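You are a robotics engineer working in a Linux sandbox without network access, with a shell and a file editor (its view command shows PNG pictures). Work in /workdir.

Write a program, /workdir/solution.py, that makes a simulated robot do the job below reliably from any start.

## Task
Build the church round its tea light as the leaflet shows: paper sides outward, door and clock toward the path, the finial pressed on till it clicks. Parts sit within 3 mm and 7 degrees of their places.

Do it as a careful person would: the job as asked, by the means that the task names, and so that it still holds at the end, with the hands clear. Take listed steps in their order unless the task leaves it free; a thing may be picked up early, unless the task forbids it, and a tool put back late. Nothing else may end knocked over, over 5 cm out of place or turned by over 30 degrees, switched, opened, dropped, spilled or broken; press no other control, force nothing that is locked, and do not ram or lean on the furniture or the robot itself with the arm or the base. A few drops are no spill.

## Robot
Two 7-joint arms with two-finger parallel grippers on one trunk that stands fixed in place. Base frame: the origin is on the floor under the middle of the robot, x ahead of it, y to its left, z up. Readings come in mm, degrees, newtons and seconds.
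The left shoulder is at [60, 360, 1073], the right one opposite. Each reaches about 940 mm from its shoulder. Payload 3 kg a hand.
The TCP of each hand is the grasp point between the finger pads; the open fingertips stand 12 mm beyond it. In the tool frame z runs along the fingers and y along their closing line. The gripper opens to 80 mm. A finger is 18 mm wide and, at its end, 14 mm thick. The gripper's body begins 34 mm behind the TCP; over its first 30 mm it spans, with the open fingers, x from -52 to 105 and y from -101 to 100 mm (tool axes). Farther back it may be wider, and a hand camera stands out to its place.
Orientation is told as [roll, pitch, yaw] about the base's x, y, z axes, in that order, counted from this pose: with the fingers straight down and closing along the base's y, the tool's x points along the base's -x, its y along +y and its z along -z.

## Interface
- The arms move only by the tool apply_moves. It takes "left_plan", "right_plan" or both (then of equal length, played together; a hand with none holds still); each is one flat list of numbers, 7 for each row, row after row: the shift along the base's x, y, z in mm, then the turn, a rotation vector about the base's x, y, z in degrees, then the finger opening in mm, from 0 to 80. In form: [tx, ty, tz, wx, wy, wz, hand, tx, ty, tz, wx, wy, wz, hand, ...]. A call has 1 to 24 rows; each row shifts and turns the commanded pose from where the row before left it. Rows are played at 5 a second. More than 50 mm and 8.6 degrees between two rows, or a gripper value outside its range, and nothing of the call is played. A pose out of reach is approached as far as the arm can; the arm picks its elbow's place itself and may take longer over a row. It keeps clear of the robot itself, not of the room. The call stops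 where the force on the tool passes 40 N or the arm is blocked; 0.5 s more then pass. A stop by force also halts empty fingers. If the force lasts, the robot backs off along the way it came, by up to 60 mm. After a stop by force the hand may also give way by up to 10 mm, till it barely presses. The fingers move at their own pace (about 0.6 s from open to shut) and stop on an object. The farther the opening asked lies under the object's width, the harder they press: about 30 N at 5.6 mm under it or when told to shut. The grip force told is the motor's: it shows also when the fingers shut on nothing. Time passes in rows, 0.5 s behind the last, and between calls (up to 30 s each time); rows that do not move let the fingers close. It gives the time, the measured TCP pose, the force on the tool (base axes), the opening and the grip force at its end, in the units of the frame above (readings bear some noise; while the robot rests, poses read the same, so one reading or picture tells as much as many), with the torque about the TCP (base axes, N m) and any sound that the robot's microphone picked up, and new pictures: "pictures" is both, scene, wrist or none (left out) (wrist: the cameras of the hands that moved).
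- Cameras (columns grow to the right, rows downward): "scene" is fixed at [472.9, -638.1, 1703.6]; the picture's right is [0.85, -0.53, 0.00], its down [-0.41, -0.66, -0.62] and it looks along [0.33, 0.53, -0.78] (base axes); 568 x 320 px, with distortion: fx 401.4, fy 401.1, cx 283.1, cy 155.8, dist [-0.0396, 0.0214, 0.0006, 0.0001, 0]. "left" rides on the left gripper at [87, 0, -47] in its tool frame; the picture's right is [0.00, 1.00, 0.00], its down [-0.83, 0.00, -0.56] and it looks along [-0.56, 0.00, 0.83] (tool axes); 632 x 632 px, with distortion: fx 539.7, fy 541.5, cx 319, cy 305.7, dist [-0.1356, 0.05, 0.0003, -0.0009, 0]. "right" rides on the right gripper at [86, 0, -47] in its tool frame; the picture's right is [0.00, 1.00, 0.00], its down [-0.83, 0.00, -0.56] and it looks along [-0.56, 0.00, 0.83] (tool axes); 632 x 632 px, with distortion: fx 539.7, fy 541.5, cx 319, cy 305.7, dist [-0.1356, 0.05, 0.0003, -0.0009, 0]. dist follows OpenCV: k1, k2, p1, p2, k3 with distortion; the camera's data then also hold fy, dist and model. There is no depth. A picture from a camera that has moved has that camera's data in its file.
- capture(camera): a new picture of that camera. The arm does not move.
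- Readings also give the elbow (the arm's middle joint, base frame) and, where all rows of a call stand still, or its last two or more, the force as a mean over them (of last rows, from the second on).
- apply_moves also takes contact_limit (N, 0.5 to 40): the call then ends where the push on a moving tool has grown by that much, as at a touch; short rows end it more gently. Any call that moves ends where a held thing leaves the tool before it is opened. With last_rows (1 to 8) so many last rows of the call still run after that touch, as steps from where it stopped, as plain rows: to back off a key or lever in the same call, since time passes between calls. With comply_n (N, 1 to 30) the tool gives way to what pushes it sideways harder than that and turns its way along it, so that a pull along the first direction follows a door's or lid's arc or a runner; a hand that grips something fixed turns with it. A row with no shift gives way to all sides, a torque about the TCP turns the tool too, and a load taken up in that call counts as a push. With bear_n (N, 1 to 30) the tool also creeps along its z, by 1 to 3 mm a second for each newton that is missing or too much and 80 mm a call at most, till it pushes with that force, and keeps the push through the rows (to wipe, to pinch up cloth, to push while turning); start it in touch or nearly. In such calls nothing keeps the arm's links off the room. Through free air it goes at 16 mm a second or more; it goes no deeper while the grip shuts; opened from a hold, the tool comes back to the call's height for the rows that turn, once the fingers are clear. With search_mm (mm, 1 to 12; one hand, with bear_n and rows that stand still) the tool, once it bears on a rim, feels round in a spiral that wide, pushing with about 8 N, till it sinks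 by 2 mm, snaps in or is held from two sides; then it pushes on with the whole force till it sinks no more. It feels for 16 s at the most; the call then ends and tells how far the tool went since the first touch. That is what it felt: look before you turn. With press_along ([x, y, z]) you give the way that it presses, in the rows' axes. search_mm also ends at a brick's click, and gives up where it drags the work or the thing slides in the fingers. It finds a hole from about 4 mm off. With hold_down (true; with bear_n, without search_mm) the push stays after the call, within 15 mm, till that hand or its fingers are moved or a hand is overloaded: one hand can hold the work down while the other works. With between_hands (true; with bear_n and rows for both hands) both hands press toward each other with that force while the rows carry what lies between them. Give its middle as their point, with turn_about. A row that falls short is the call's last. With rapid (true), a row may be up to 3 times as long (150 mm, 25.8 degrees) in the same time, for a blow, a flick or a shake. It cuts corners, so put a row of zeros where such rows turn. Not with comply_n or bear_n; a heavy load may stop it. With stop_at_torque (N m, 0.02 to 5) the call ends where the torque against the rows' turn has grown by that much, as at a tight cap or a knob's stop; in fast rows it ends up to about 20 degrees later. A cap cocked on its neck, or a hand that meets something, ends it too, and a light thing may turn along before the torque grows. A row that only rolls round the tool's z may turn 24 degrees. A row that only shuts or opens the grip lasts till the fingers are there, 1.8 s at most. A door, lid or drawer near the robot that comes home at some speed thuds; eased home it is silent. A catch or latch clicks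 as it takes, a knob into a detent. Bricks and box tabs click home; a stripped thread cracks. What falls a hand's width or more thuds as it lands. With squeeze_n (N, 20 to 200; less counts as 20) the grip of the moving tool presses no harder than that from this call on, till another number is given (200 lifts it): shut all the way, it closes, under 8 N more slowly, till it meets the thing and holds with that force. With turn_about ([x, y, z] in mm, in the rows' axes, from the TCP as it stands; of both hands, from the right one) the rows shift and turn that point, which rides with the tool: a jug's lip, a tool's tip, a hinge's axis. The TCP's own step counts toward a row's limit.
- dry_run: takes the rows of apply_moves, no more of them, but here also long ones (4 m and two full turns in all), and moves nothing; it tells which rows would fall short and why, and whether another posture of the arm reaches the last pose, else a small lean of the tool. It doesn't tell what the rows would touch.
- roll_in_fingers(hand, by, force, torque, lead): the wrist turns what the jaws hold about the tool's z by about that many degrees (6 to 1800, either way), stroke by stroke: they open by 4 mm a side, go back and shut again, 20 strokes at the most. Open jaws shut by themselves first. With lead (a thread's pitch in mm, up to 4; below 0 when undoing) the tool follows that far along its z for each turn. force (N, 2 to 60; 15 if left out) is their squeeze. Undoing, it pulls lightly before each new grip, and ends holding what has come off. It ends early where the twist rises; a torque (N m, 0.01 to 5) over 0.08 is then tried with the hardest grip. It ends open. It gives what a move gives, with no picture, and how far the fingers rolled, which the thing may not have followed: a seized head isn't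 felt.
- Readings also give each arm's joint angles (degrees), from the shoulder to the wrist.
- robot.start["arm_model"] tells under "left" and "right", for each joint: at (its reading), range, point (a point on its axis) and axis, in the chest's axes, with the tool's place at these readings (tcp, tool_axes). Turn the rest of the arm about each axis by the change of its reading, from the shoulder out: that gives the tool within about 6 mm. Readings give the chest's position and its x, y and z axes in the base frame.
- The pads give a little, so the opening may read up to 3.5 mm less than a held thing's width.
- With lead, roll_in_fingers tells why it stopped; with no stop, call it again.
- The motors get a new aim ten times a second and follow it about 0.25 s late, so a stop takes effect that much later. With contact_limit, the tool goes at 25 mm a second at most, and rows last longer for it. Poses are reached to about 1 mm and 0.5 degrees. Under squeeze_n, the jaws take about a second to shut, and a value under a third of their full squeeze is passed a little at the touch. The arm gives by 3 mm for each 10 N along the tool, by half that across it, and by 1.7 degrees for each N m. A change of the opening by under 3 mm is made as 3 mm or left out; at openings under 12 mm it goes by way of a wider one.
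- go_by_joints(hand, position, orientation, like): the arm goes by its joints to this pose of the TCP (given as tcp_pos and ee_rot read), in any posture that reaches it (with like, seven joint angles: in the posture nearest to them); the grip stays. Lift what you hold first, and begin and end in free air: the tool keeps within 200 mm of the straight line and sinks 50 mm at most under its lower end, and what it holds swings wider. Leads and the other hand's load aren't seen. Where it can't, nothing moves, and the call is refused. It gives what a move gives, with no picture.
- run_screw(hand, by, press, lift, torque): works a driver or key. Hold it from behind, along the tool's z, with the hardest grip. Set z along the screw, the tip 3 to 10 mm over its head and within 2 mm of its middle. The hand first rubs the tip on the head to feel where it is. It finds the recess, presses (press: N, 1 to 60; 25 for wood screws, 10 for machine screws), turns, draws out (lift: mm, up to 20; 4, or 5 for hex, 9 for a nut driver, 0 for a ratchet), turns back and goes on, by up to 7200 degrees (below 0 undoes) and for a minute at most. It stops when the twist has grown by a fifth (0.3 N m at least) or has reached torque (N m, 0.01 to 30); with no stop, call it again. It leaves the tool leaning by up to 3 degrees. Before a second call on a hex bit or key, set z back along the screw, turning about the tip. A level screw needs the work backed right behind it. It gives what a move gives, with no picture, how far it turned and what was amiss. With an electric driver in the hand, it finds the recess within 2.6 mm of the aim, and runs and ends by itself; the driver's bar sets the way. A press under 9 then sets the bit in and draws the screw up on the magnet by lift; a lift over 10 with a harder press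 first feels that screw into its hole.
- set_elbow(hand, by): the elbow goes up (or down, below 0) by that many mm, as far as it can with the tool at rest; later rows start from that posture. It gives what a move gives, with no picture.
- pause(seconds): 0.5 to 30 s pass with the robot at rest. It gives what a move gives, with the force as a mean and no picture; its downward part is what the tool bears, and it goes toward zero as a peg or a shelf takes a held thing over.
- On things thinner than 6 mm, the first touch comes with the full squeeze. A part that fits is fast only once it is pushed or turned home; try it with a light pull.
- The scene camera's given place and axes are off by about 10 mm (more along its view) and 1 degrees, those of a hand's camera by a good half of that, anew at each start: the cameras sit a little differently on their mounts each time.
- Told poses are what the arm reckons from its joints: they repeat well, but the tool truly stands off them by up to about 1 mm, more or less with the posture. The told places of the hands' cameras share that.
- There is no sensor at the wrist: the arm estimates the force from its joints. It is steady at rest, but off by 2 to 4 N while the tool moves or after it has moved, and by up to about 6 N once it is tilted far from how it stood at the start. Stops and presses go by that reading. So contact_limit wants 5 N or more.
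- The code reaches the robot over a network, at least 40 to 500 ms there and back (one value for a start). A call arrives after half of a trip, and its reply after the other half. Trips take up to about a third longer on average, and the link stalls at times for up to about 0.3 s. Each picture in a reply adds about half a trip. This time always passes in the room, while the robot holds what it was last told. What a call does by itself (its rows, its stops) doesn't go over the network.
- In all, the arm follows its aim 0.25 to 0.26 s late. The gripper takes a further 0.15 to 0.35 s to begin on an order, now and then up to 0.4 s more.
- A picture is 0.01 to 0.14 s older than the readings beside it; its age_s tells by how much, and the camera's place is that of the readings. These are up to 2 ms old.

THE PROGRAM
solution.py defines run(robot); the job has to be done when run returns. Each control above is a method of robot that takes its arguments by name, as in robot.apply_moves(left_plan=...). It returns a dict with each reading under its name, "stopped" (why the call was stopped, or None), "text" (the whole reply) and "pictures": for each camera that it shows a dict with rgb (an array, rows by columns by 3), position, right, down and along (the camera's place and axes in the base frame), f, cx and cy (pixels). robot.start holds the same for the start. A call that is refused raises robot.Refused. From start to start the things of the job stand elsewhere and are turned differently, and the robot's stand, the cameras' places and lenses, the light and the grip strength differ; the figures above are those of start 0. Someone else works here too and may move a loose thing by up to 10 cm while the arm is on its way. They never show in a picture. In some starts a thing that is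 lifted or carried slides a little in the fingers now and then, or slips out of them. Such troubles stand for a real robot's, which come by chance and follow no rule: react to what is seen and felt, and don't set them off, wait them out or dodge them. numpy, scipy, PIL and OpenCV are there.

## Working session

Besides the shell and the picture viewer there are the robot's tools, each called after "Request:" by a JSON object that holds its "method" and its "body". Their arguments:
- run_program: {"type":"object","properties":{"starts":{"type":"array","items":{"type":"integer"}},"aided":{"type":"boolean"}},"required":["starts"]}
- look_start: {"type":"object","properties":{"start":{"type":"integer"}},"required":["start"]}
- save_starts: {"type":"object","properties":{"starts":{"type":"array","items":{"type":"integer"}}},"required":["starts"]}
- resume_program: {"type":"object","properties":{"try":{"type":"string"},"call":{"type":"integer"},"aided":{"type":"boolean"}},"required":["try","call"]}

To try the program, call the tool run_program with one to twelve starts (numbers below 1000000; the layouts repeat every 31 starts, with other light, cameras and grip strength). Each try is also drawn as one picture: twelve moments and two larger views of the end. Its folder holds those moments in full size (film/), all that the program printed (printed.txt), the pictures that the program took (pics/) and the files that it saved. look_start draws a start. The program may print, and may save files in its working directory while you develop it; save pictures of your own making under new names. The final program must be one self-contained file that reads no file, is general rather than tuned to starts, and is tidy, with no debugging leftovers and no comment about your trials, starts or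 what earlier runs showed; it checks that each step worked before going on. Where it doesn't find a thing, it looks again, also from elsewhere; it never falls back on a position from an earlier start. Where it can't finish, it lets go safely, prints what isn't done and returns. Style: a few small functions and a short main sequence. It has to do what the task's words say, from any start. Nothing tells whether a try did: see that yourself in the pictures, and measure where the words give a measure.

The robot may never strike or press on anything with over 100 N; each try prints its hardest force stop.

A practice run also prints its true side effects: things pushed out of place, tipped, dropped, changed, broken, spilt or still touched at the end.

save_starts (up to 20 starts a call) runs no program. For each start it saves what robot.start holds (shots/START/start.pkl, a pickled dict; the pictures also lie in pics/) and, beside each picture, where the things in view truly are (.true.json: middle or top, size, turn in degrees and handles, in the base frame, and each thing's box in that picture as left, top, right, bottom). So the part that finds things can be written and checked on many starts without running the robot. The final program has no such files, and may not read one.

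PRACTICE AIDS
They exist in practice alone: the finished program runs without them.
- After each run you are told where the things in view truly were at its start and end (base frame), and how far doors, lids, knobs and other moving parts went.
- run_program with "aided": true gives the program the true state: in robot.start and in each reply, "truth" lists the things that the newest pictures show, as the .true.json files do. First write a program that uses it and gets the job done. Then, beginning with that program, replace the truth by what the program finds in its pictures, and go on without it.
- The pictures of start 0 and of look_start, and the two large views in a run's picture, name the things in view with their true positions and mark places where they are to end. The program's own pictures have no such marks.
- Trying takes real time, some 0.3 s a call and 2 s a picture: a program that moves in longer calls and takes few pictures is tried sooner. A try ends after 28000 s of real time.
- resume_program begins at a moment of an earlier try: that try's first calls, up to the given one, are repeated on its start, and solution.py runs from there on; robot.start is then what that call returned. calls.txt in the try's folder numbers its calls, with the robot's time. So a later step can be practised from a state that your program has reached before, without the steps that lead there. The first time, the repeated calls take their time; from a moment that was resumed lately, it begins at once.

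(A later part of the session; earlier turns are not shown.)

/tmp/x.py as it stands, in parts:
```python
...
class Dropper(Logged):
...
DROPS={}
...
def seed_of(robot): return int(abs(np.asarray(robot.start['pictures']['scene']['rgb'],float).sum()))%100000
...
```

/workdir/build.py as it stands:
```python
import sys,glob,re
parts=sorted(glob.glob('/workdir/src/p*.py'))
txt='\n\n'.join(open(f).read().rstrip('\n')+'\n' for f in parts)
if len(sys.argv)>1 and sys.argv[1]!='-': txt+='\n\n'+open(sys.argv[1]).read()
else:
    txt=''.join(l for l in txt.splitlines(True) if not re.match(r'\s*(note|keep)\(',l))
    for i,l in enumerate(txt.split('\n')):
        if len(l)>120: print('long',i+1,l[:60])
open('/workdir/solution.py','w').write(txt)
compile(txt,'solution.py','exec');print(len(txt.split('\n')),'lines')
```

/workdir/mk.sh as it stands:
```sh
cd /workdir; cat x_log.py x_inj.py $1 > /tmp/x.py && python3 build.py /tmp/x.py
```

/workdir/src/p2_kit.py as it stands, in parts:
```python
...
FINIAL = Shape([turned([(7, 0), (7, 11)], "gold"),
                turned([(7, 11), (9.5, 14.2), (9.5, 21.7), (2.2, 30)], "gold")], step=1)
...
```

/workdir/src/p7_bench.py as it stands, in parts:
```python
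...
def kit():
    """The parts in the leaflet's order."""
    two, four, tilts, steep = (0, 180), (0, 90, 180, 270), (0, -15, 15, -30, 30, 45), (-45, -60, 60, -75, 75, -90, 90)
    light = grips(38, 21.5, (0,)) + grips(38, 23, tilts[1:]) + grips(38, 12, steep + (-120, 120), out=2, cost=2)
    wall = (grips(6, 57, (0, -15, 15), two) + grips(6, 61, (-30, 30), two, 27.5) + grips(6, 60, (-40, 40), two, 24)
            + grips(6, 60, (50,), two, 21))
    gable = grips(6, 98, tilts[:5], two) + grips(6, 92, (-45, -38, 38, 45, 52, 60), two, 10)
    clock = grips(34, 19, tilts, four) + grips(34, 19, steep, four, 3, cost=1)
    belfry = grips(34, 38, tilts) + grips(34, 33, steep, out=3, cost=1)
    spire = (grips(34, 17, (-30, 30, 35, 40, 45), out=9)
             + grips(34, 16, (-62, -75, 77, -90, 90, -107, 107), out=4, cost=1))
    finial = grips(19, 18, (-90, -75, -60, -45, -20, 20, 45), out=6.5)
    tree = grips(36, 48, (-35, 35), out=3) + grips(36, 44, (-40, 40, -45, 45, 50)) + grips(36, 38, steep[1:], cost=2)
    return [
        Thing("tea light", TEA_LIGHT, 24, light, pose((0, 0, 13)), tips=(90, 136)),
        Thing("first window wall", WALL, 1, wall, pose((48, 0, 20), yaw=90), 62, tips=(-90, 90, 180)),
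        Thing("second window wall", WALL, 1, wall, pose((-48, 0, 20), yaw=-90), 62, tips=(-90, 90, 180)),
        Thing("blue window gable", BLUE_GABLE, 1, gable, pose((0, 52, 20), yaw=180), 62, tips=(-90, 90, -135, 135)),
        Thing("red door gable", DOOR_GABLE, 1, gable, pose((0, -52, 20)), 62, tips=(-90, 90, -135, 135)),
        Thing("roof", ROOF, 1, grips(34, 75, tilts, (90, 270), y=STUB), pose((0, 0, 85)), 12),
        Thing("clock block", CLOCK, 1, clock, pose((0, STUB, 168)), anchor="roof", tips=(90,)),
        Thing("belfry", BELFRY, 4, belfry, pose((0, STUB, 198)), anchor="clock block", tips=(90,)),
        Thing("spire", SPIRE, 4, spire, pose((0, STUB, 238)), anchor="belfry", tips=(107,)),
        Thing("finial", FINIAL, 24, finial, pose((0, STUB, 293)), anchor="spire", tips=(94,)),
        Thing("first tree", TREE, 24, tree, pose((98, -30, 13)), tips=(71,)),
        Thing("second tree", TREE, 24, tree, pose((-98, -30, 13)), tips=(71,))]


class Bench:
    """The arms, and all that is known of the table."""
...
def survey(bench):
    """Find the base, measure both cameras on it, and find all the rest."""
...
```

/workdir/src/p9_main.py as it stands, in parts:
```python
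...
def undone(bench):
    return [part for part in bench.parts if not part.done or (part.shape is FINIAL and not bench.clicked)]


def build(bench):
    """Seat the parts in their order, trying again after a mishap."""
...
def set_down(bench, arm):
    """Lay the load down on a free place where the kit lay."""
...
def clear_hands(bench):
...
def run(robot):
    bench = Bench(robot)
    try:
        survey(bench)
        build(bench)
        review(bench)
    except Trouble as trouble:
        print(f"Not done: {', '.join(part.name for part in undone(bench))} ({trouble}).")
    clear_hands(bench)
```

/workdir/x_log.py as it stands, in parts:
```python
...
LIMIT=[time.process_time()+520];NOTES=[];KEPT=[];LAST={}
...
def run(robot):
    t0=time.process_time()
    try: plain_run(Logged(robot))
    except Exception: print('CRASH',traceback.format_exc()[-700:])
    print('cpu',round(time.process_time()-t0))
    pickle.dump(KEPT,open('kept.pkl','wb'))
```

Request:
{"method": "run_program", "body": {"starts": [208,209]}}

```text
start 208: the program ran to its end; ended at 878 s after 534 calls; force stops 0; side effects: none; picture: runs/033_start208/film.png
truly, at the start (base frame, mm): church base middle [652.0, -32.0, 951.0], turned -90.0 degrees; battery tea light middle [587.0, -204.0, 928.0], turned -45.0 degrees; window wall middle [589.0, 178.0, 949.0], turned -90.0 degrees; window wall middle [631.0, 178.0, 949.0], turned -90.0 degrees; red door gable middle [673.0, 178.0, 975.0], turned -90.0 degrees; blue window gable middle [715.0, 178.0, 975.0], turned -90.0 degrees; church roof middle [747.0, -229.0, 955.0], turned -103.0 degrees; clock block middle [657.0, -315.0, 929.0], turned 159.0 degrees; belfry middle [567.0, -265.0, 934.0], turned 89.0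 degrees; spire middle [822.0, -373.0, 941.0], turned -134.0 degrees; snowy tree middle [820.0, 231.0, 957.0], turned 10.0 degrees; snowy tree middle [777.0, 298.0, 957.0], turned 31.0 degrees; finial middle [739.0, -451.0, 919.0], turned -175.0 degrees; wall holder middle [652.0, 178.0, 919.0], turned -90.0 degrees; house ornament middle [551.0, 354.0, 919.0], turned -40.0 degrees
truly, at the end (base frame, mm): church base middle [652.0, -32.0, 951.0], turned -90.0 degrees; window wall middle [652.0, -80.0, 963.0], turned 0.0 degrees; red door gable middle [600.0, -31.0, 989.0], turned -90.0 degrees; church roof middle [652.0, -31.0, 1040.0], turned -90.0 degrees; clock block middle [627.0, -31.0, 1097.0], turned -90.0 degrees; belfry middle [627.0, -31.0, 1132.0], turned 0.0 degrees; spire middle [627.0, -30.0, 1179.0], turned -90.0 degrees; snowy tree middle [622.0, 67.0, 970.0], turned -80.0 degrees; snowy tree middle [622.0, -130.0, 970.0], turned 93.0 degrees; red mailer front wall middle [325.0, 558.0, 911.0], turned to 0.0 degrees (shut 90.0, open 0.0); red mailer right front ear middle [409.0, 475.0, 911.0], turned to -0.0 degrees (shut 90.0, open 0.0); red mailer middle [387.0, 620.0, 911.0], turned -45.0 degrees; red mailer right outer wall middle [480.0, 527.0, 911.0], turned to -0.0 degrees (shut 90.0, open 0.0); red mailer right wall top middle [507.0, 500.0, 911.0], turned to 0.0 degrees (shut 90.0, open 0.0); red mailer back wall middle [449.0, 683.0, 911.0], turned to -0.0 degrees (shut 90.0, open 0.0); red mailer right inner wall middle [533.0, 474.0, 911.0], turned to 0.0 degrees (shut 90.0, open 0.0)
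truly, parts that move: red mailer right inner wall turns from 90 (shut) to 0 (open) degrees: 0 at the start, 0 to 0 on the way, 0 at the end; red mailer front wall turns from 90 (shut) to 0 (open) degrees: 0 at the start, 0 to 0 on the way, 0 at the end; red mailer right front ear turns from 90 (shut) to 0 (open) degrees: -0 at the start, -0 to -0 on the way, -0 at the end; red mailer right wall top turns from 90 (shut) to 0 (open) degrees: 0 at the start, 0 to 0 on the way, 0 at the end; red mailer right outer wall turns from 90 (shut) to 0 (open) degrees: -0 at the start, -0 to -0 on the way, -0 at the end; red mailer back wall turns from 90 (shut) to 0 (open) degrees: -0 at the start, -0 to -0 on the way, -0 at the end

start 209: the program ran to its end; ended at 1082 s after 603 calls; force stops 0; side effects: none; picture: runs/033_start209/film.png
truly, at the start (base frame, mm): church base middle [652.0, -32.0, 951.0], turned -90.0 degrees; battery tea light middle [587.0, -204.0, 928.0], turned -45.0 degrees; window wall middle [612.0, 216.0, 949.0], turned -96.0 degrees; window wall middle [653.0, 212.0, 949.0], turned -96.0 degrees; red door gable middle [695.0, 207.0, 975.0], turned -96.0 degrees; blue window gable middle [737.0, 202.0, 975.0], turned -96.0 degrees; church roof middle [705.0, -244.0, 955.0], turned -90.0 degrees; clock block middle [584.0, -288.0, 929.0], turned -75.0 degrees; belfry middle [756.0, -372.0, 934.0], turned 144.0 degrees; spire middle [854.0, -282.0, 941.0], turned -64.0 degrees; snowy tree middle [735.0, 399.0, 957.0], turned 98.0 degrees; snowy tree middle [785.0, 306.0, 957.0], turned -61.0 degrees; finial middle [807.0, -442.0, 919.0], turned 65.0 degrees; wall holder middle [674.0, 209.0, 919.0], turned -96.0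 degrees; house ornament middle [552.0, 354.0, 919.0], turned -40.0 degrees; glitter tin middle [620.0, 422.0, 919.0], turned -45.0 degrees
truly, at the end (base frame, mm): church base middle [652.0, -32.0, 951.0], turned -90.0 degrees; window wall middle [651.0, -80.0, 963.0], turned 0.0 degrees; red door gable middle [600.0, -32.0, 989.0], turned -90.0 degrees; church roof middle [652.0, -32.0, 1040.0], turned -90.0 degrees; clock block middle [627.0, -32.0, 1097.0], turned -90.0 degrees; belfry middle [627.0, -32.0, 1132.0], turned -180.0 degrees; spire middle [626.0, -32.0, 1179.0], turned -90.0 degrees; snowy tree middle [621.0, -130.0, 970.0], turned 157.0 degrees; snowy tree middle [622.0, 66.0, 970.0], turned -167.0 degrees; finial middle [626.0, -32.0, 1218.0], turned 130.0 degrees; red mailer front wall middle [325.0, 558.0, 911.0], turned to 0.0 degrees (shut 90.0, open 0.0); red mailer right front ear middle [410.0, 475.0, 911.0], turned to -0.0 degrees (shut 90.0, open 0.0); red mailer middle [387.0, 620.0, 911.0], turned -45.0 degrees; red mailer right outer wall middle [480.0, 526.0, 911.0], turned to -0.0 degrees (shut 90.0, open 0.0); red mailer left front ear middle [242.0, 643.0, 911.0], turned to -0.0 degrees (shut 90.0, open 0.0); red mailer right wall top middle [507.0, 500.0, 911.0], turned to 0.0 degrees (shut 90.0, open 0.0)
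truly, parts that move: red mailer front wall turns from 90 (shut) to 0 (open) degrees: 0 at the start, 0 to 0 on the way, 0 at the end; red mailer left front ear turns from 90 (shut) to 0 (open) degrees: -0 at the start, -0 to -0 on the way, -0 at the end; red mailer right back ear turns from 90 (shut) to 0 (open) degrees: 0 at the start, 0 to 0 on the way, 0 at the end; red mailer right front ear turns from 90 (shut) to 0 (open) degrees: -0 at the start, -0 to -0 on the way, -0 at the end; red mailer right outer wall turns from 90 (shut) to 0 (open) degrees: -0 at the start, -0 to -0 on the way, -0 at the end; red mailer right wall top turns from 90 (shut) to 0 (open) degrees: 0 at the start, 0 to 0 on the way, 0 at the end
```

```bash
cd /workdir; cat runs/033_start208/printed.txt runs/033_start209/printed.txt; python3 -c "
import cv2,glob,numpy as np
im=cv2.imread('runs/033_start208/film.png')[600:,:640];p=sorted(glob.glob('runs/033_start208/pics/*.png'))[-2:];print(p)
cv2.imwrite('my/a.png',np.hstack([im]+[cv2.resize(cv2.imread(f),(400,400))[::-1,::-1] for f in p]))"
```

```text
['runs/033_start208/pics/578_left.png', 'runs/033_start208/pics/582_left.png']
```

View /workdir/my/a.png

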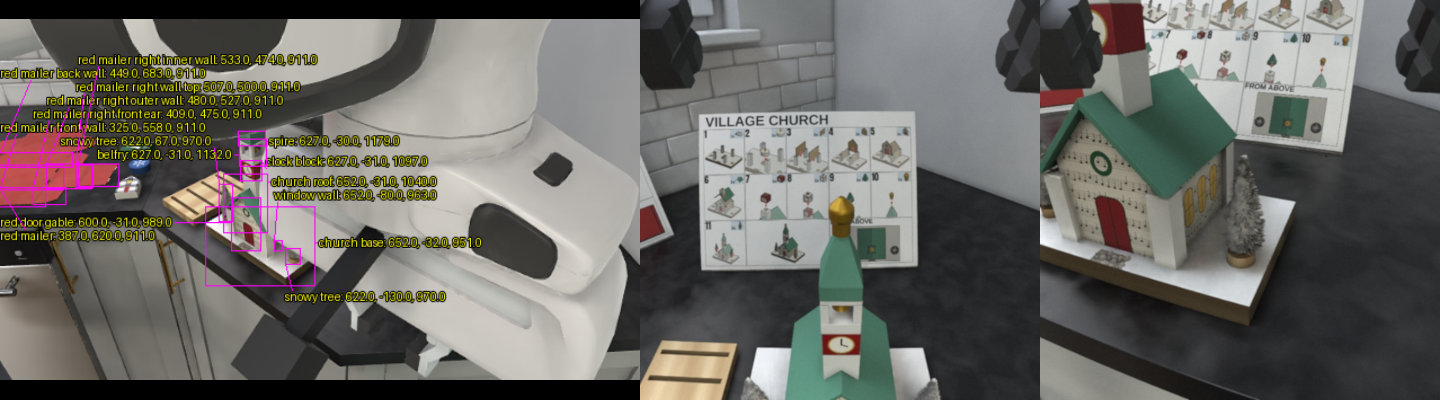

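```bash
cd /workdir && cat > x_rec.py <<'E'
NAMES={'tea light':.3,'roof':.4,'clock block':.5,'belfry':.5,'spire':.6,'finial':.6,'first tree':.6,'second tree':.6}
def run(robot):
    rng=np.random.default_rng(seed_of(robot));t0=time.process_time();LIMIT[0]=t0+800;bench=Bench(Dropper(robot))
    for name,p in NAMES.items():
        if rng.random()<p: DROPS[name]=[rng.uniform(60,310)]
    try:
        survey(bench)
        while undone(bench):
            try: build(bench)
            except Trouble as e:
                print('Not done',e);i=bench.parts.index(undone(bench)[0]);bench.robot_fail=1
                for a in bench.arms:
                    a.robot.left=None
                    if a.load: set_down(bench,a)
                for p in bench.parts[i:10 if 4<i<10 else i+1]: p.done=True;p.lost=False;bench.clicked|=p.shape is FINIAL
                for p in bench.things: p.lost=False
        clear_hands(bench)
    except Exception: print('CRASH',traceback.format_exc()[-500:])
    print('cpu',round(time.process_time()-t0))
    pickle.dump(KEPT,open('kept.pkl','wb'))
E
sh mk.sh x_rec.py; cat > sm.py <<'E'
import sys,glob,re
# short summary of logs: only the unusual lines
for d in sorted(glob.glob(f'/workdir/runs/{sys.argv[1]}*')):
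    if len(sys.argv)>2 and d.split('start')[-1] not in sys.argv[2:]: continue
    out=d.split('/')[-1]+':';cur='';said=None;rum=0
    for l in open(d+'/log.txt'):
        l=re.sub(r' +',' ',l.rstrip()).replace('[ ','[').replace(' ]',']').replace(' window','')
        w=l.split()
        if not w: continue
        if w[0].isdigit() and w[1] in('closer','rummage'): w=w[1:]
        if w[0]=='plan':
            cur=' '.join(w[1:-5])+'@'+w[-5]+w[-4]+w[-2][:-2]+' via'*(w[-1]=='True')
            if w[-1]=='True' or said and said.split('@')[0]==cur.split('@')[0]: out+=(' >'+cur.split('@')[1] if said and said.split('@')[0]==cur.split('@')[0] else f'\n  {cur}');said=cur
            continue
        odd=w[0] in('TROUBLE','replan','SLID','OFF','MOVED','REACH','CRASH','Not','rim','refused','seek','File','gone','closer','rummage') or 'Error' in l
        if w[0]=='cpu': out+=' cpu'+w[1]
        if w[0]=='HEARD' and 'snap' in l: out+=' snap'
        if odd:
            if said!=cur: out+='\n  '+cur;said=cur
            if w[0]=='TROUBLE': l='!'+re.sub(r'^TROUBLE [a-z ]*','',l).replace('it slipped out of the fingers','slip')
            if w[0]=='MOVED': l=re.sub(r'\[.*?\] ','',l,count=1).replace('MOVED','M').replace('.','').replace(' call ','@')
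            if w[0]=='rummage': l='r'+w[1][1:]
            if w[0]=='closer': l=f'c{l.split()[0]}:{w[1][1:]} t{float(w[2]):.0f} '+re.sub(r'\.\d*','',' '.join(w[3:]))
            out+='|'+l.strip()[:100 if w[0]!='Not' else 200].replace('tilt ','t')
    print('\n'.join(x[:520] for x in out.split('\n')))
E
```

```text
1989 lines
```

Request:
{"method": "run_program", "body": {"starts": [10,11,12,13], "aided": true}}

```text
start 10: the program ran to its end; ended at 1682 s after 782 calls; force stops 0; side effects: none; picture: runs/034_start10/film.png
truly, at the start (base frame, mm): church base middle [652.0, -32.0, 951.0], turned -90.0 degrees; battery tea light middle [568.0, -199.0, 928.0], turned -75.0 degrees; window wall middle [677.0, 170.0, 949.0], turned -64.0 degrees; window wall middle [715.0, 189.0, 949.0], turned -64.0 degrees; red door gable middle [753.0, 207.0, 975.0], turned -64.0 degrees; blue window gable middle [790.0, 225.0, 975.0], turned -64.0 degrees; church roof middle [742.0, -223.0, 955.0], turned -73.0 degrees; clock block middle [843.0, -432.0, 929.0], turned -59.0 degrees; belfry middle [639.0, -315.0, 934.0], turned -156.0 degrees; spire middle [862.0, -349.0, 941.0], turned -43.0 degrees; snowy tree middle [639.0, 302.0, 957.0], turned 86.0 degrees; snowy tree middle [788.0, 388.0, 957.0], turned -77.0 degrees; finial middle [572.0, -287.0, 919.0], turned -101.0 degrees; wall holder middle [734.0, 198.0, 919.0], turned -64.0 degrees; house ornament middle [551.0, 354.0, 919.0], turned -40.0 degrees
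truly, at the end (base frame, mm): church base middle [652.0, -32.0, 951.0], turned -90.0 degrees; window wall middle [652.0, -80.0, 963.0], turned 0.0 degrees; window wall middle [652.0, 16.0, 963.0], turned 180.0 degrees; red door gable middle [600.0, -31.0, 989.0], turned -90.0 degrees; church roof middle [651.0, -31.0, 1040.0], turned -90.0 degrees; clock block middle [626.0, -31.0, 1097.0], turned -90.0 degrees; belfry middle [626.0, -31.0, 1132.0], turned -2.0 degrees; spire middle [627.0, -31.0, 1179.0], turned -2.0 degrees; snowy tree middle [622.0, -130.0, 970.0], turned -21.0 degrees; snowy tree middle [622.0, 66.0, 970.0], turned 119.0 degrees; finial middle [627.0, -31.0, 1218.0], turned 123.0 degrees; red mailer front wall middle [325.0, 558.0, 911.0], turned to 0.0 degrees (shut 90.0, open 0.0); red mailer right front ear middle [409.0, 475.0, 911.0], turned to -0.0 degrees (shut 90.0, open 0.0); red mailer middle [387.0, 620.0, 911.0], turned -45.0 degrees; red mailer right outer wall middle [480.0, 527.0, 911.0], turned to -0.0 degrees (shut 90.0, open 0.0); red mailer left front ear middle [241.0, 643.0, 911.0], turned to -0.0 degrees (shut 90.0, open 0.0)
truly, parts that move: red mailer front wall turns from 90 (shut) to 0 (open) degrees: 0 at the start, 0 to 0 on the way, 0 at the end; red mailer left front ear turns from 90 (shut) to 0 (open) degrees: -0 at the start, -0 to -0 on the way, -0 at the end; red mailer right inner wall turns from 90 (shut) to 0 (open) degrees: 0 at the start, 0 to 0 on the way, 0 at the end; red mailer right front ear turns from 90 (shut) to 0 (open) degrees: -0 at the start, -0 to -0 on the way, -0 at the end; red mailer right outer wall turns from 90 (shut) to 0 (open) degrees: -0 at the start, -0 to -0 on the way, -0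 at the end

start 11: the program ran to its end; ended at 1404 s after 751 calls; force stops 0; side effects: none; picture: runs/034_start11/film.png
truly, at the start (base frame, mm): church base middle [652.0, -32.0, 951.0], turned -90.0 degrees; battery tea light middle [858.0, -337.0, 928.0], turned -164.0 degrees; window wall middle [625.0, 218.0, 949.0], turned -117.0 degrees; window wall middle [662.0, 198.0, 949.0], turned -117.0 degrees; red door gable middle [700.0, 179.0, 975.0], turned -117.0 degrees; blue window gable middle [737.0, 159.0, 975.0], turned -117.0 degrees; church roof middle [737.0, -256.0, 955.0], turned -106.0 degrees; clock block middle [559.0, -187.0, 929.0], turned -171.0 degrees; belfry middle [575.0, -287.0, 934.0], turned -86.0 degrees; spire middle [667.0, -383.0, 941.0], turned -75.0 degrees; snowy tree middle [795.0, 243.0, 957.0], turned 136.0 degrees; snowy tree middle [876.0, 300.0, 957.0], turned -36.0 degrees; finial middle [831.0, -410.0, 919.0], turned -31.0 degrees; wall holder middle [681.0, 189.0, 919.0], turned -117.0 degrees; house ornament middle [551.0, 354.0, 919.0], turned -40.0 degrees
truly, at the end (base frame, mm): church base middle [652.0, -32.0, 951.0], turned -90.0 degrees; window wall middle [651.0, 17.0, 963.0], turned -180.0 degrees; red door gable middle [600.0, -32.0, 989.0], turned -90.0 degrees; church roof middle [652.0, -32.0, 1040.0], turned -90.0 degrees; clock block middle [627.0, -32.0, 1097.0], turned -90.0 degrees; belfry middle [626.0, -32.0, 1132.0], turned -90.0 degrees; spire middle [626.0, -31.0, 1179.0], turned 90.0 degrees; snowy tree middle [621.0, 67.0, 970.0], turned 30.0 degrees; snowy tree middle [622.0, -129.0, 970.0], turned -5.0 degrees; finial middle [626.0, -31.0, 1218.0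], turned -61.0 degrees; red mailer right outer wall middle [480.0, 527.0, 911.0], turned to -0.0 degrees (shut 90.0, open 0.0); red mailer right wall top middle [507.0, 500.0, 911.0], turned to 0.0 degrees (shut 90.0, open 0.0); red mailer right inner wall middle [533.0, 474.0, 911.0], turned to 0.0 degrees (shut 90.0, open 0.0)
truly, parts that move: red mailer right outer wall turns from 90 (shut) to 0 (open) degrees: -0 at the start, -0 to -0 on the way, -0 at the end; red mailer right wall top turns from 90 (shut) to 0 (open) degrees: 0 at the start, 0 to 0 on the way, 0 at the end; red mailer right inner wall turns from 90 (shut) to 0 (open) degrees: 0 at the start, 0 to 0 on the way, 0 at the end; red mailer front wall turns from 90 (shut) to 0 (open) degrees: 0 at the start, 0 to 0 on the way, 0 at the end

start 12: the program ran to its end; ended at 1233 s after 743 calls; force stops 0; side effects: none; picture: runs/034_start12/film.png
truly, at the start (base frame, mm): church base middle [652.0, -32.0, 951.0], turned -90.0 degrees; battery tea light middle [836.0, -348.0, 928.0], turned -127.0 degrees; window wall middle [618.0, 184.0, 949.0], turned -83.0 degrees; window wall middle [659.0, 189.0, 949.0], turned -83.0 degrees; red door gable middle [701.0, 194.0, 975.0], turned -83.0 degrees; blue window gable middle [743.0, 199.0, 975.0], turned -83.0 degrees; church roof middle [757.0, -226.0, 955.0], turned -76.0 degrees; clock block middle [608.0, -292.0, 929.0], turned -79.0 degrees; belfry middle [765.0, -455.0, 934.0], turned 13.0 degrees; spire middle [555.0, -206.0, 941.0], turned -157.0 degrees; snowy tree middle [812.0, 301.0, 957.0], turned -31.0 degrees; snowy tree middle [748.0, 364.0, 957.0], turned 126.0 degrees; finial middle [687.0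, -424.0, 919.0], turned -41.0 degrees; wall holder middle [680.0, 191.0, 919.0], turned -83.0 degrees; house ornament middle [552.0, 354.0, 919.0], turned -40.0 degrees; glitter tin middle [620.0, 422.0, 919.0], turned -45.0 degrees
truly, at the end (base frame, mm): church base middle [652.0, -32.0, 951.0], turned -90.0 degrees; window wall middle [652.0, 16.0, 963.0], turned -180.0 degrees; red door gable middle [600.0, -32.0, 989.0], turned -90.0 degrees; church roof middle [652.0, -32.0, 1040.0], turned -90.0 degrees; clock block middle [627.0, -32.0, 1097.0], turned -90.0 degrees; belfry middle [627.0, -31.0, 1132.0], turned -180.0 degrees; spire middle [627.0, -32.0, 1179.0], turned -180.0 degrees; snowy tree middle [621.0, -130.0, 970.0], turned 28.0 degrees; snowy tree middle [622.0, 67.0, 970.0], turned -23.0 degrees; finial middle [627.0, -32.0, 1218.0], turned -142.0 degrees; red mailer right inner wall middle [533.0, 474.0, 911.0], turned to 0.0 degrees (shut 90.0, open 0.0)
truly, parts that move: red mailer right inner wall turns from 90 (shut) to 0 (open) degrees: 0 at the start, 0 to 0 on the way, 0 at the end; red mailer front wall turns from 90 (shut) to 0 (open) degrees: 0 at the start, 0 to 0 on the way, 0 at the end; red mailer right front ear turns from 90 (shut) to 0 (open) degrees: -0 at the start, -0 to -0 on the way, -0 at the end; red mailer right outer wall turns from 90 (shut) to 0 (open) degrees: -0 at the start, -0 to -0 on the way, -0 at the end; red mailer right wall top turns from 90 (shut) to 0 (open) degrees: 0 at the start, 0 to 0 on the way, 0 at the end; red mailer back wall turns from 90 (shut) to 0 (open) degrees: -0 at the start, -0 to -0 on the way, -0 at the end

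start 13: the program ran to its end; ended at 2069 s after 988 calls; force stops 0; side effects: none; picture: runs/034_start13/film.png
truly, at the start (base frame, mm): church base middle [652.0, -32.0, 951.0], turned -90.0 degrees; battery tea light middle [561.0, -219.0, 928.0], turned -128.0 degrees; window wall middle [632.0, 207.0, 949.0], turned -104.0 degrees; window wall middle [673.0, 197.0, 949.0], turned -104.0 degrees; red door gable middle [714.0, 187.0, 975.0], turned -104.0 degrees; blue window gable middle [755.0, 177.0, 975.0], turned -104.0 degrees; church roof middle [738.0, -244.0, 955.0], turned -67.0 degrees; clock block middle [851.0, -368.0, 929.0], turned -137.0 degrees; belfry middle [608.0, -326.0, 934.0], turned 135.0 degrees; spire middle [678.0, -398.0, 941.0], turned -55.0 degrees; snowy tree middle [658.0, 355.0, 957.0], turned 162.0 degrees; snowy tree middle [848.0, 230.0, 957.0], turned 119.0 degrees; finial middle [760.0, -417.0, 919.0], turned 30.0 degrees; wall holder middle [694.0, 192.0, 919.0], turned -104.0 degrees; house ornament middle [551.0, 354.0, 919.0], turned -40.0 degrees; glitter tin middle [620.0, 422.0, 919.0], turned -45.0 degrees
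truly, at the end (base frame, mm): church base middle [652.0, -32.0, 951.0], turned -90.0 degrees; window wall middle [651.0, 16.0, 963.0], turned 180.0 degrees; red door gable middle [600.0, -31.0, 989.0], turned -90.0 degrees; church roof middle [652.0, -32.0, 1040.0], turned -90.0 degrees; clock block middle [627.0, -32.0, 1097.0], turned -90.0 degrees; belfry middle [289.0, -653.0, 757.0], turned -109.0 degrees; spire middle [678.0, -398.0, 941.0], turned -55.0 degrees; snowy tree middle [622.0, 66.0, 970.0], turned 96.0 degrees; snowy tree middle [622.0, -129.0, 970.0], turned 180.0 degrees; finial middle [760.0, -417.0, 919.0], turned 30.0 degrees; red mailer right inner wall middle [533.0, 474.0, 911.0], turned to 0.0 degrees (shut 90.0, open 0.0)
truly, parts that move: red mailer right inner wall turns from 90 (shut) to 0 (open) degrees: 0 at the start, 0 to 0 on the way, 0 at the end; red mailer front wall turns from 90 (shut) to 0 (open) degrees: 0 at the start, 0 to 0 on the way, 0 at the end; red mailer right outer wall turns from 90 (shut) to 0 (open) degrees: -0 at the start, -0 to -0 on the way, -0 at the end; red mailer right wall top turns from 90 (shut) to 0 (open) degrees: 0 at the start, 0 to 0 on the way, 0 at the end; red mailer right front ear turns from 90 (shut) to 0 (open) degrees: -0 at the start, -0 to -0 on the way, -0 at the end
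```

```bash
cd /workdir; python3 sm.py 034
```

```text
034_start10:
  red door gable@200l0|!212 slip|r.93|c37:.89 t0 [752 207 916] >238l0
  roof@269r0|!285 slip|r.93|c44:.94 t0 [741 -223 910] >311r0
  clock block@343r15|!356 slip|r.92|c51:.92 t0 [843 -431 910] >384r15
  spire@451r30|!466 slip|M spire [835 -312 941] t0@475|r.92|c62:.92 t0 [835 -311 910] >495r30
  finial@526r60|!543 slip|M finial [577 -258 919] t80@548|r.85|c69:.81 t82 [574 -271 917]|!568 it is out of reach|r.85|c71:.81 t81 [574 -272 917] >598r75 snap
  second tree@682l35|!703 slip|r.71|c83:.63 t71 [764 368 920] >729l35|SLID [1. 0.4 -3.1] t2 0 cpu320
034_start11:
  clock block@281r0|!293 slip|r.87|c45:.82 t0 [559 -188 909] >321r0
  belfry@353r0|!367 slip|M belfry [590 -217 934] t0@377|r.91|c52:.86 t0 [589 -216 909] >398r0
  finial@465r90|!480 slip|REACH 482|r.85|c63:.83 t94 [818 -401 920] >508r90 snap
  first tree@556l35|!580 slip|r.81|c73:.74 t71 [789 263 919] >606l35
  second tree@644l75 via|OFF [5.3 -1.7 -1.2] t73 >686l35|SLID [0. -0.8 -0.9] t2 0|rim -0.4 8.0|SLID [0.3 -0.7 -1.2] t3 0 cpu180
034_start12:
  |seek 0.51 [] second wall|seek 0.53 [] red door gable|seek 0.52 [] blue gable
  tea light@48r0|!62 slip|REACH 64|r.88|c19:.86 t0 [829 -350 910] >90r0
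  roof@275r0|!293 slip|M church roof [737 -171 965] t10@303|r.87|c45:.87 t10 [737 -162 920] >325r0
  spire@432l30|!445 slip|r.89|c62:.89 t0 [555 -206 909] >473l30 snap
  first tree@550l35|!574 slip|r.76|c75:.72 t71 [653 282 920] >601l35
  second tree@653l35|!668 slip|r.67|c84:.63 t71 [638 346 920] >693l35 cpu222
034_start13:
  roof@238r0|!254 slip|M church roof [707 -160 965] t10@260|r.87|c42:.87 t10 [704 -153 920] >279r0
  belfry@347r0|!364 slip|M belfry [289 -653 757] t90@371|r.43|r.37|r.51|r.25|r.3|r.27|r.25|r.25|r.45|r.34|r.45|r.22|r.27|r.38|r.47|!584 the belfry is nowhere to be seen|r.34|r.44|r.51|r.22|r.29|r.26|r.24|r.26|r.45|r.4|r.42|r.25|r.29|r.35|r.5|!804 the belfry is nowhere to be seen|Not done belfry: the belfry is nowhere to be seen
  first tree@804l35|!821 slip|r.78|c85:.73 t71 [681 342 920] >846l35
  second tree@893l40|!912 slip|REACH 914|r.78|c93:.7 t71 [679 342 920] >940l40 cpu554
```

```bash
cd /workdir && grep -v truth runs/034_start13/moves.txt | sed -n '357,365p' | cut -c1-150; grep -A1 "^36[0-4] " runs/034_start13/log.txt | head -3; grep INJECT runs/034_start13/log.txt; python3 -c "
import cv2
cv2.imwrite('my/a.png',cv2.imread('runs/034_start13/film.png')[600:,:640])"
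```

```text
357 apply right 653.5 [607.9, -326.9, 992.4] [0.0, 0.3, -44.9] [15.8, 5.7, -12.6, 123.8, 1.9, 50.9, 46.9] 49.7 [1.9, -0.9, 2.8]  
358 apply right 655.8 [607.8, -326.9, 953.8] [0.0, 0.3, -44.9] [15.6, 9.1, -12.3, 125.7, 3.0, 45.6, 46.2] 49.7 [2.2, 0.0, 0.6]  
359 apply right 657.0 [608.2, -327.0, 947.6] [-0.1, -0.2, -44.6] [15.6, 9.7, -12.3, 126.1, 2.6, 44.4, 46.2] 49.7 [1.2, -1.0, 0.2]  
360 apply right 658.3 [608.2, -326.7, 947.5] [-0.1, -0.2, -44.5] [15.7, 9.7, -12.3, 126.1, 2.6, 44.4, 46.2] 33.1 [1.4, -1.2, 0.4]  
361 apply right 660.4 [607.8, -327.0, 1013.0] [-0.1, -0.2, -44.5] [15.7, 3.9, -12.4, 122.8, 0.8, 53.4, 47.5] 33.1 [1.4, -0.3, 1.9]  
362 apply right 662.3 [607.9, -326.9, 1082.7] [-0.1, -0.2, -44.6] [15.6, -0.3, -12.0, 117.1, -0.3, 63.2, 48.3] 33.1 [1.5, 0.4, 0.2]  
363 go_by right 663.7 [607.9, -326.3, 1132.9] [-0.2, -0.1, -44.6] [15.5, -2.0, -11.7, 111.7, -0.7, 70.3, 48.5] 33.1 [0.2, 0.0, -0.8]  
364 apply right 665.4 [621.5, -286.3, 1147.3] [-0.6, -0.2, -13.0] [17.2, 0.8, -9.6, 106.2, -0.5, 73.1, 20.8] 40.0 [0.3, -0.9, 1.2] thud, thud 
365 apply right 666.8 [621.4, -286.4, 1147.1] [-0.6, -0.2, -13.1] [17.2, 0.8, -9.6, 106.2, -0.5, 73.1, 20.9] 50.1 [0.2, -1.1, 1.3]  
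  INJECT at [667.0, -133.5, 1174.0]
  INJECT at [621.5, -286.3, 1147.3]
  INJECT at [661.3, 354.2, 1092.5]
  INJECT at [719.6, 326.1, 1069.5]
```

View /workdir/my/a.png

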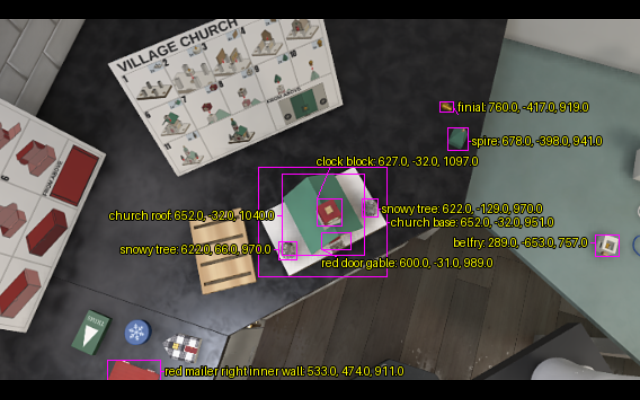

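```bash
cd /workdir && ls && wc -l src/*.py && cat build.py && ls bak && diff -r src bak/src_033 && echo same
```

```text
bak
build.py
dev.py
dv.py
ed.py
f0.py
f1.py
f2.py
f3.py
f4.py
fin.py
kp.py
lg.sh
mk.sh
mont.py
my
nv.py
old
ov.py
pics
rp.py
runs
shots
sm.py
solution.py
src
start0
t1.py
t2.py
t3.py
t4.py
t5.py
t6.py
t7.py
t8.py
tp.py
v.py
x_drop.py
x_feel.py
x_inj.py
x_ins.py
x_log.py
x_rec.py
x_tree.py
x_wall.py
  209 src/p1_geom.py
   83 src/p2_kit.py
  213 src/p3_view.py
  180 src/p4_find.py
  187 src/p5_arm.py
  112 src/p6_plan.py
  477 src/p7_bench.py
  288 src/p8_carry.py
  104 src/p9_main.py
 1853 total
import sys,glob,re
parts=sorted(glob.glob('/workdir/src/p*.py'))
txt='\n\n'.join(open(f).read().rstrip('\n')+'\n' for f in parts)
if len(sys.argv)>1 and sys.argv[1]!='-': txt+='\n\n'+open(sys.argv[1]).read()
else:
    txt=''.join(l for l in txt.splitlines(True) if not re.match(r'\s*(note|keep)\(',l))
    for i,l in enumerate(txt.split('\n')):
        if len(l)>120: print('long',i+1,l[:60])
open('/workdir/solution.py','w').write(txt)
compile(txt,'solution.py','exec');print(len(txt.split('\n')),'lines')
src_016
src_018
src_026
src_030
src_033
x_log_018.py
same
```

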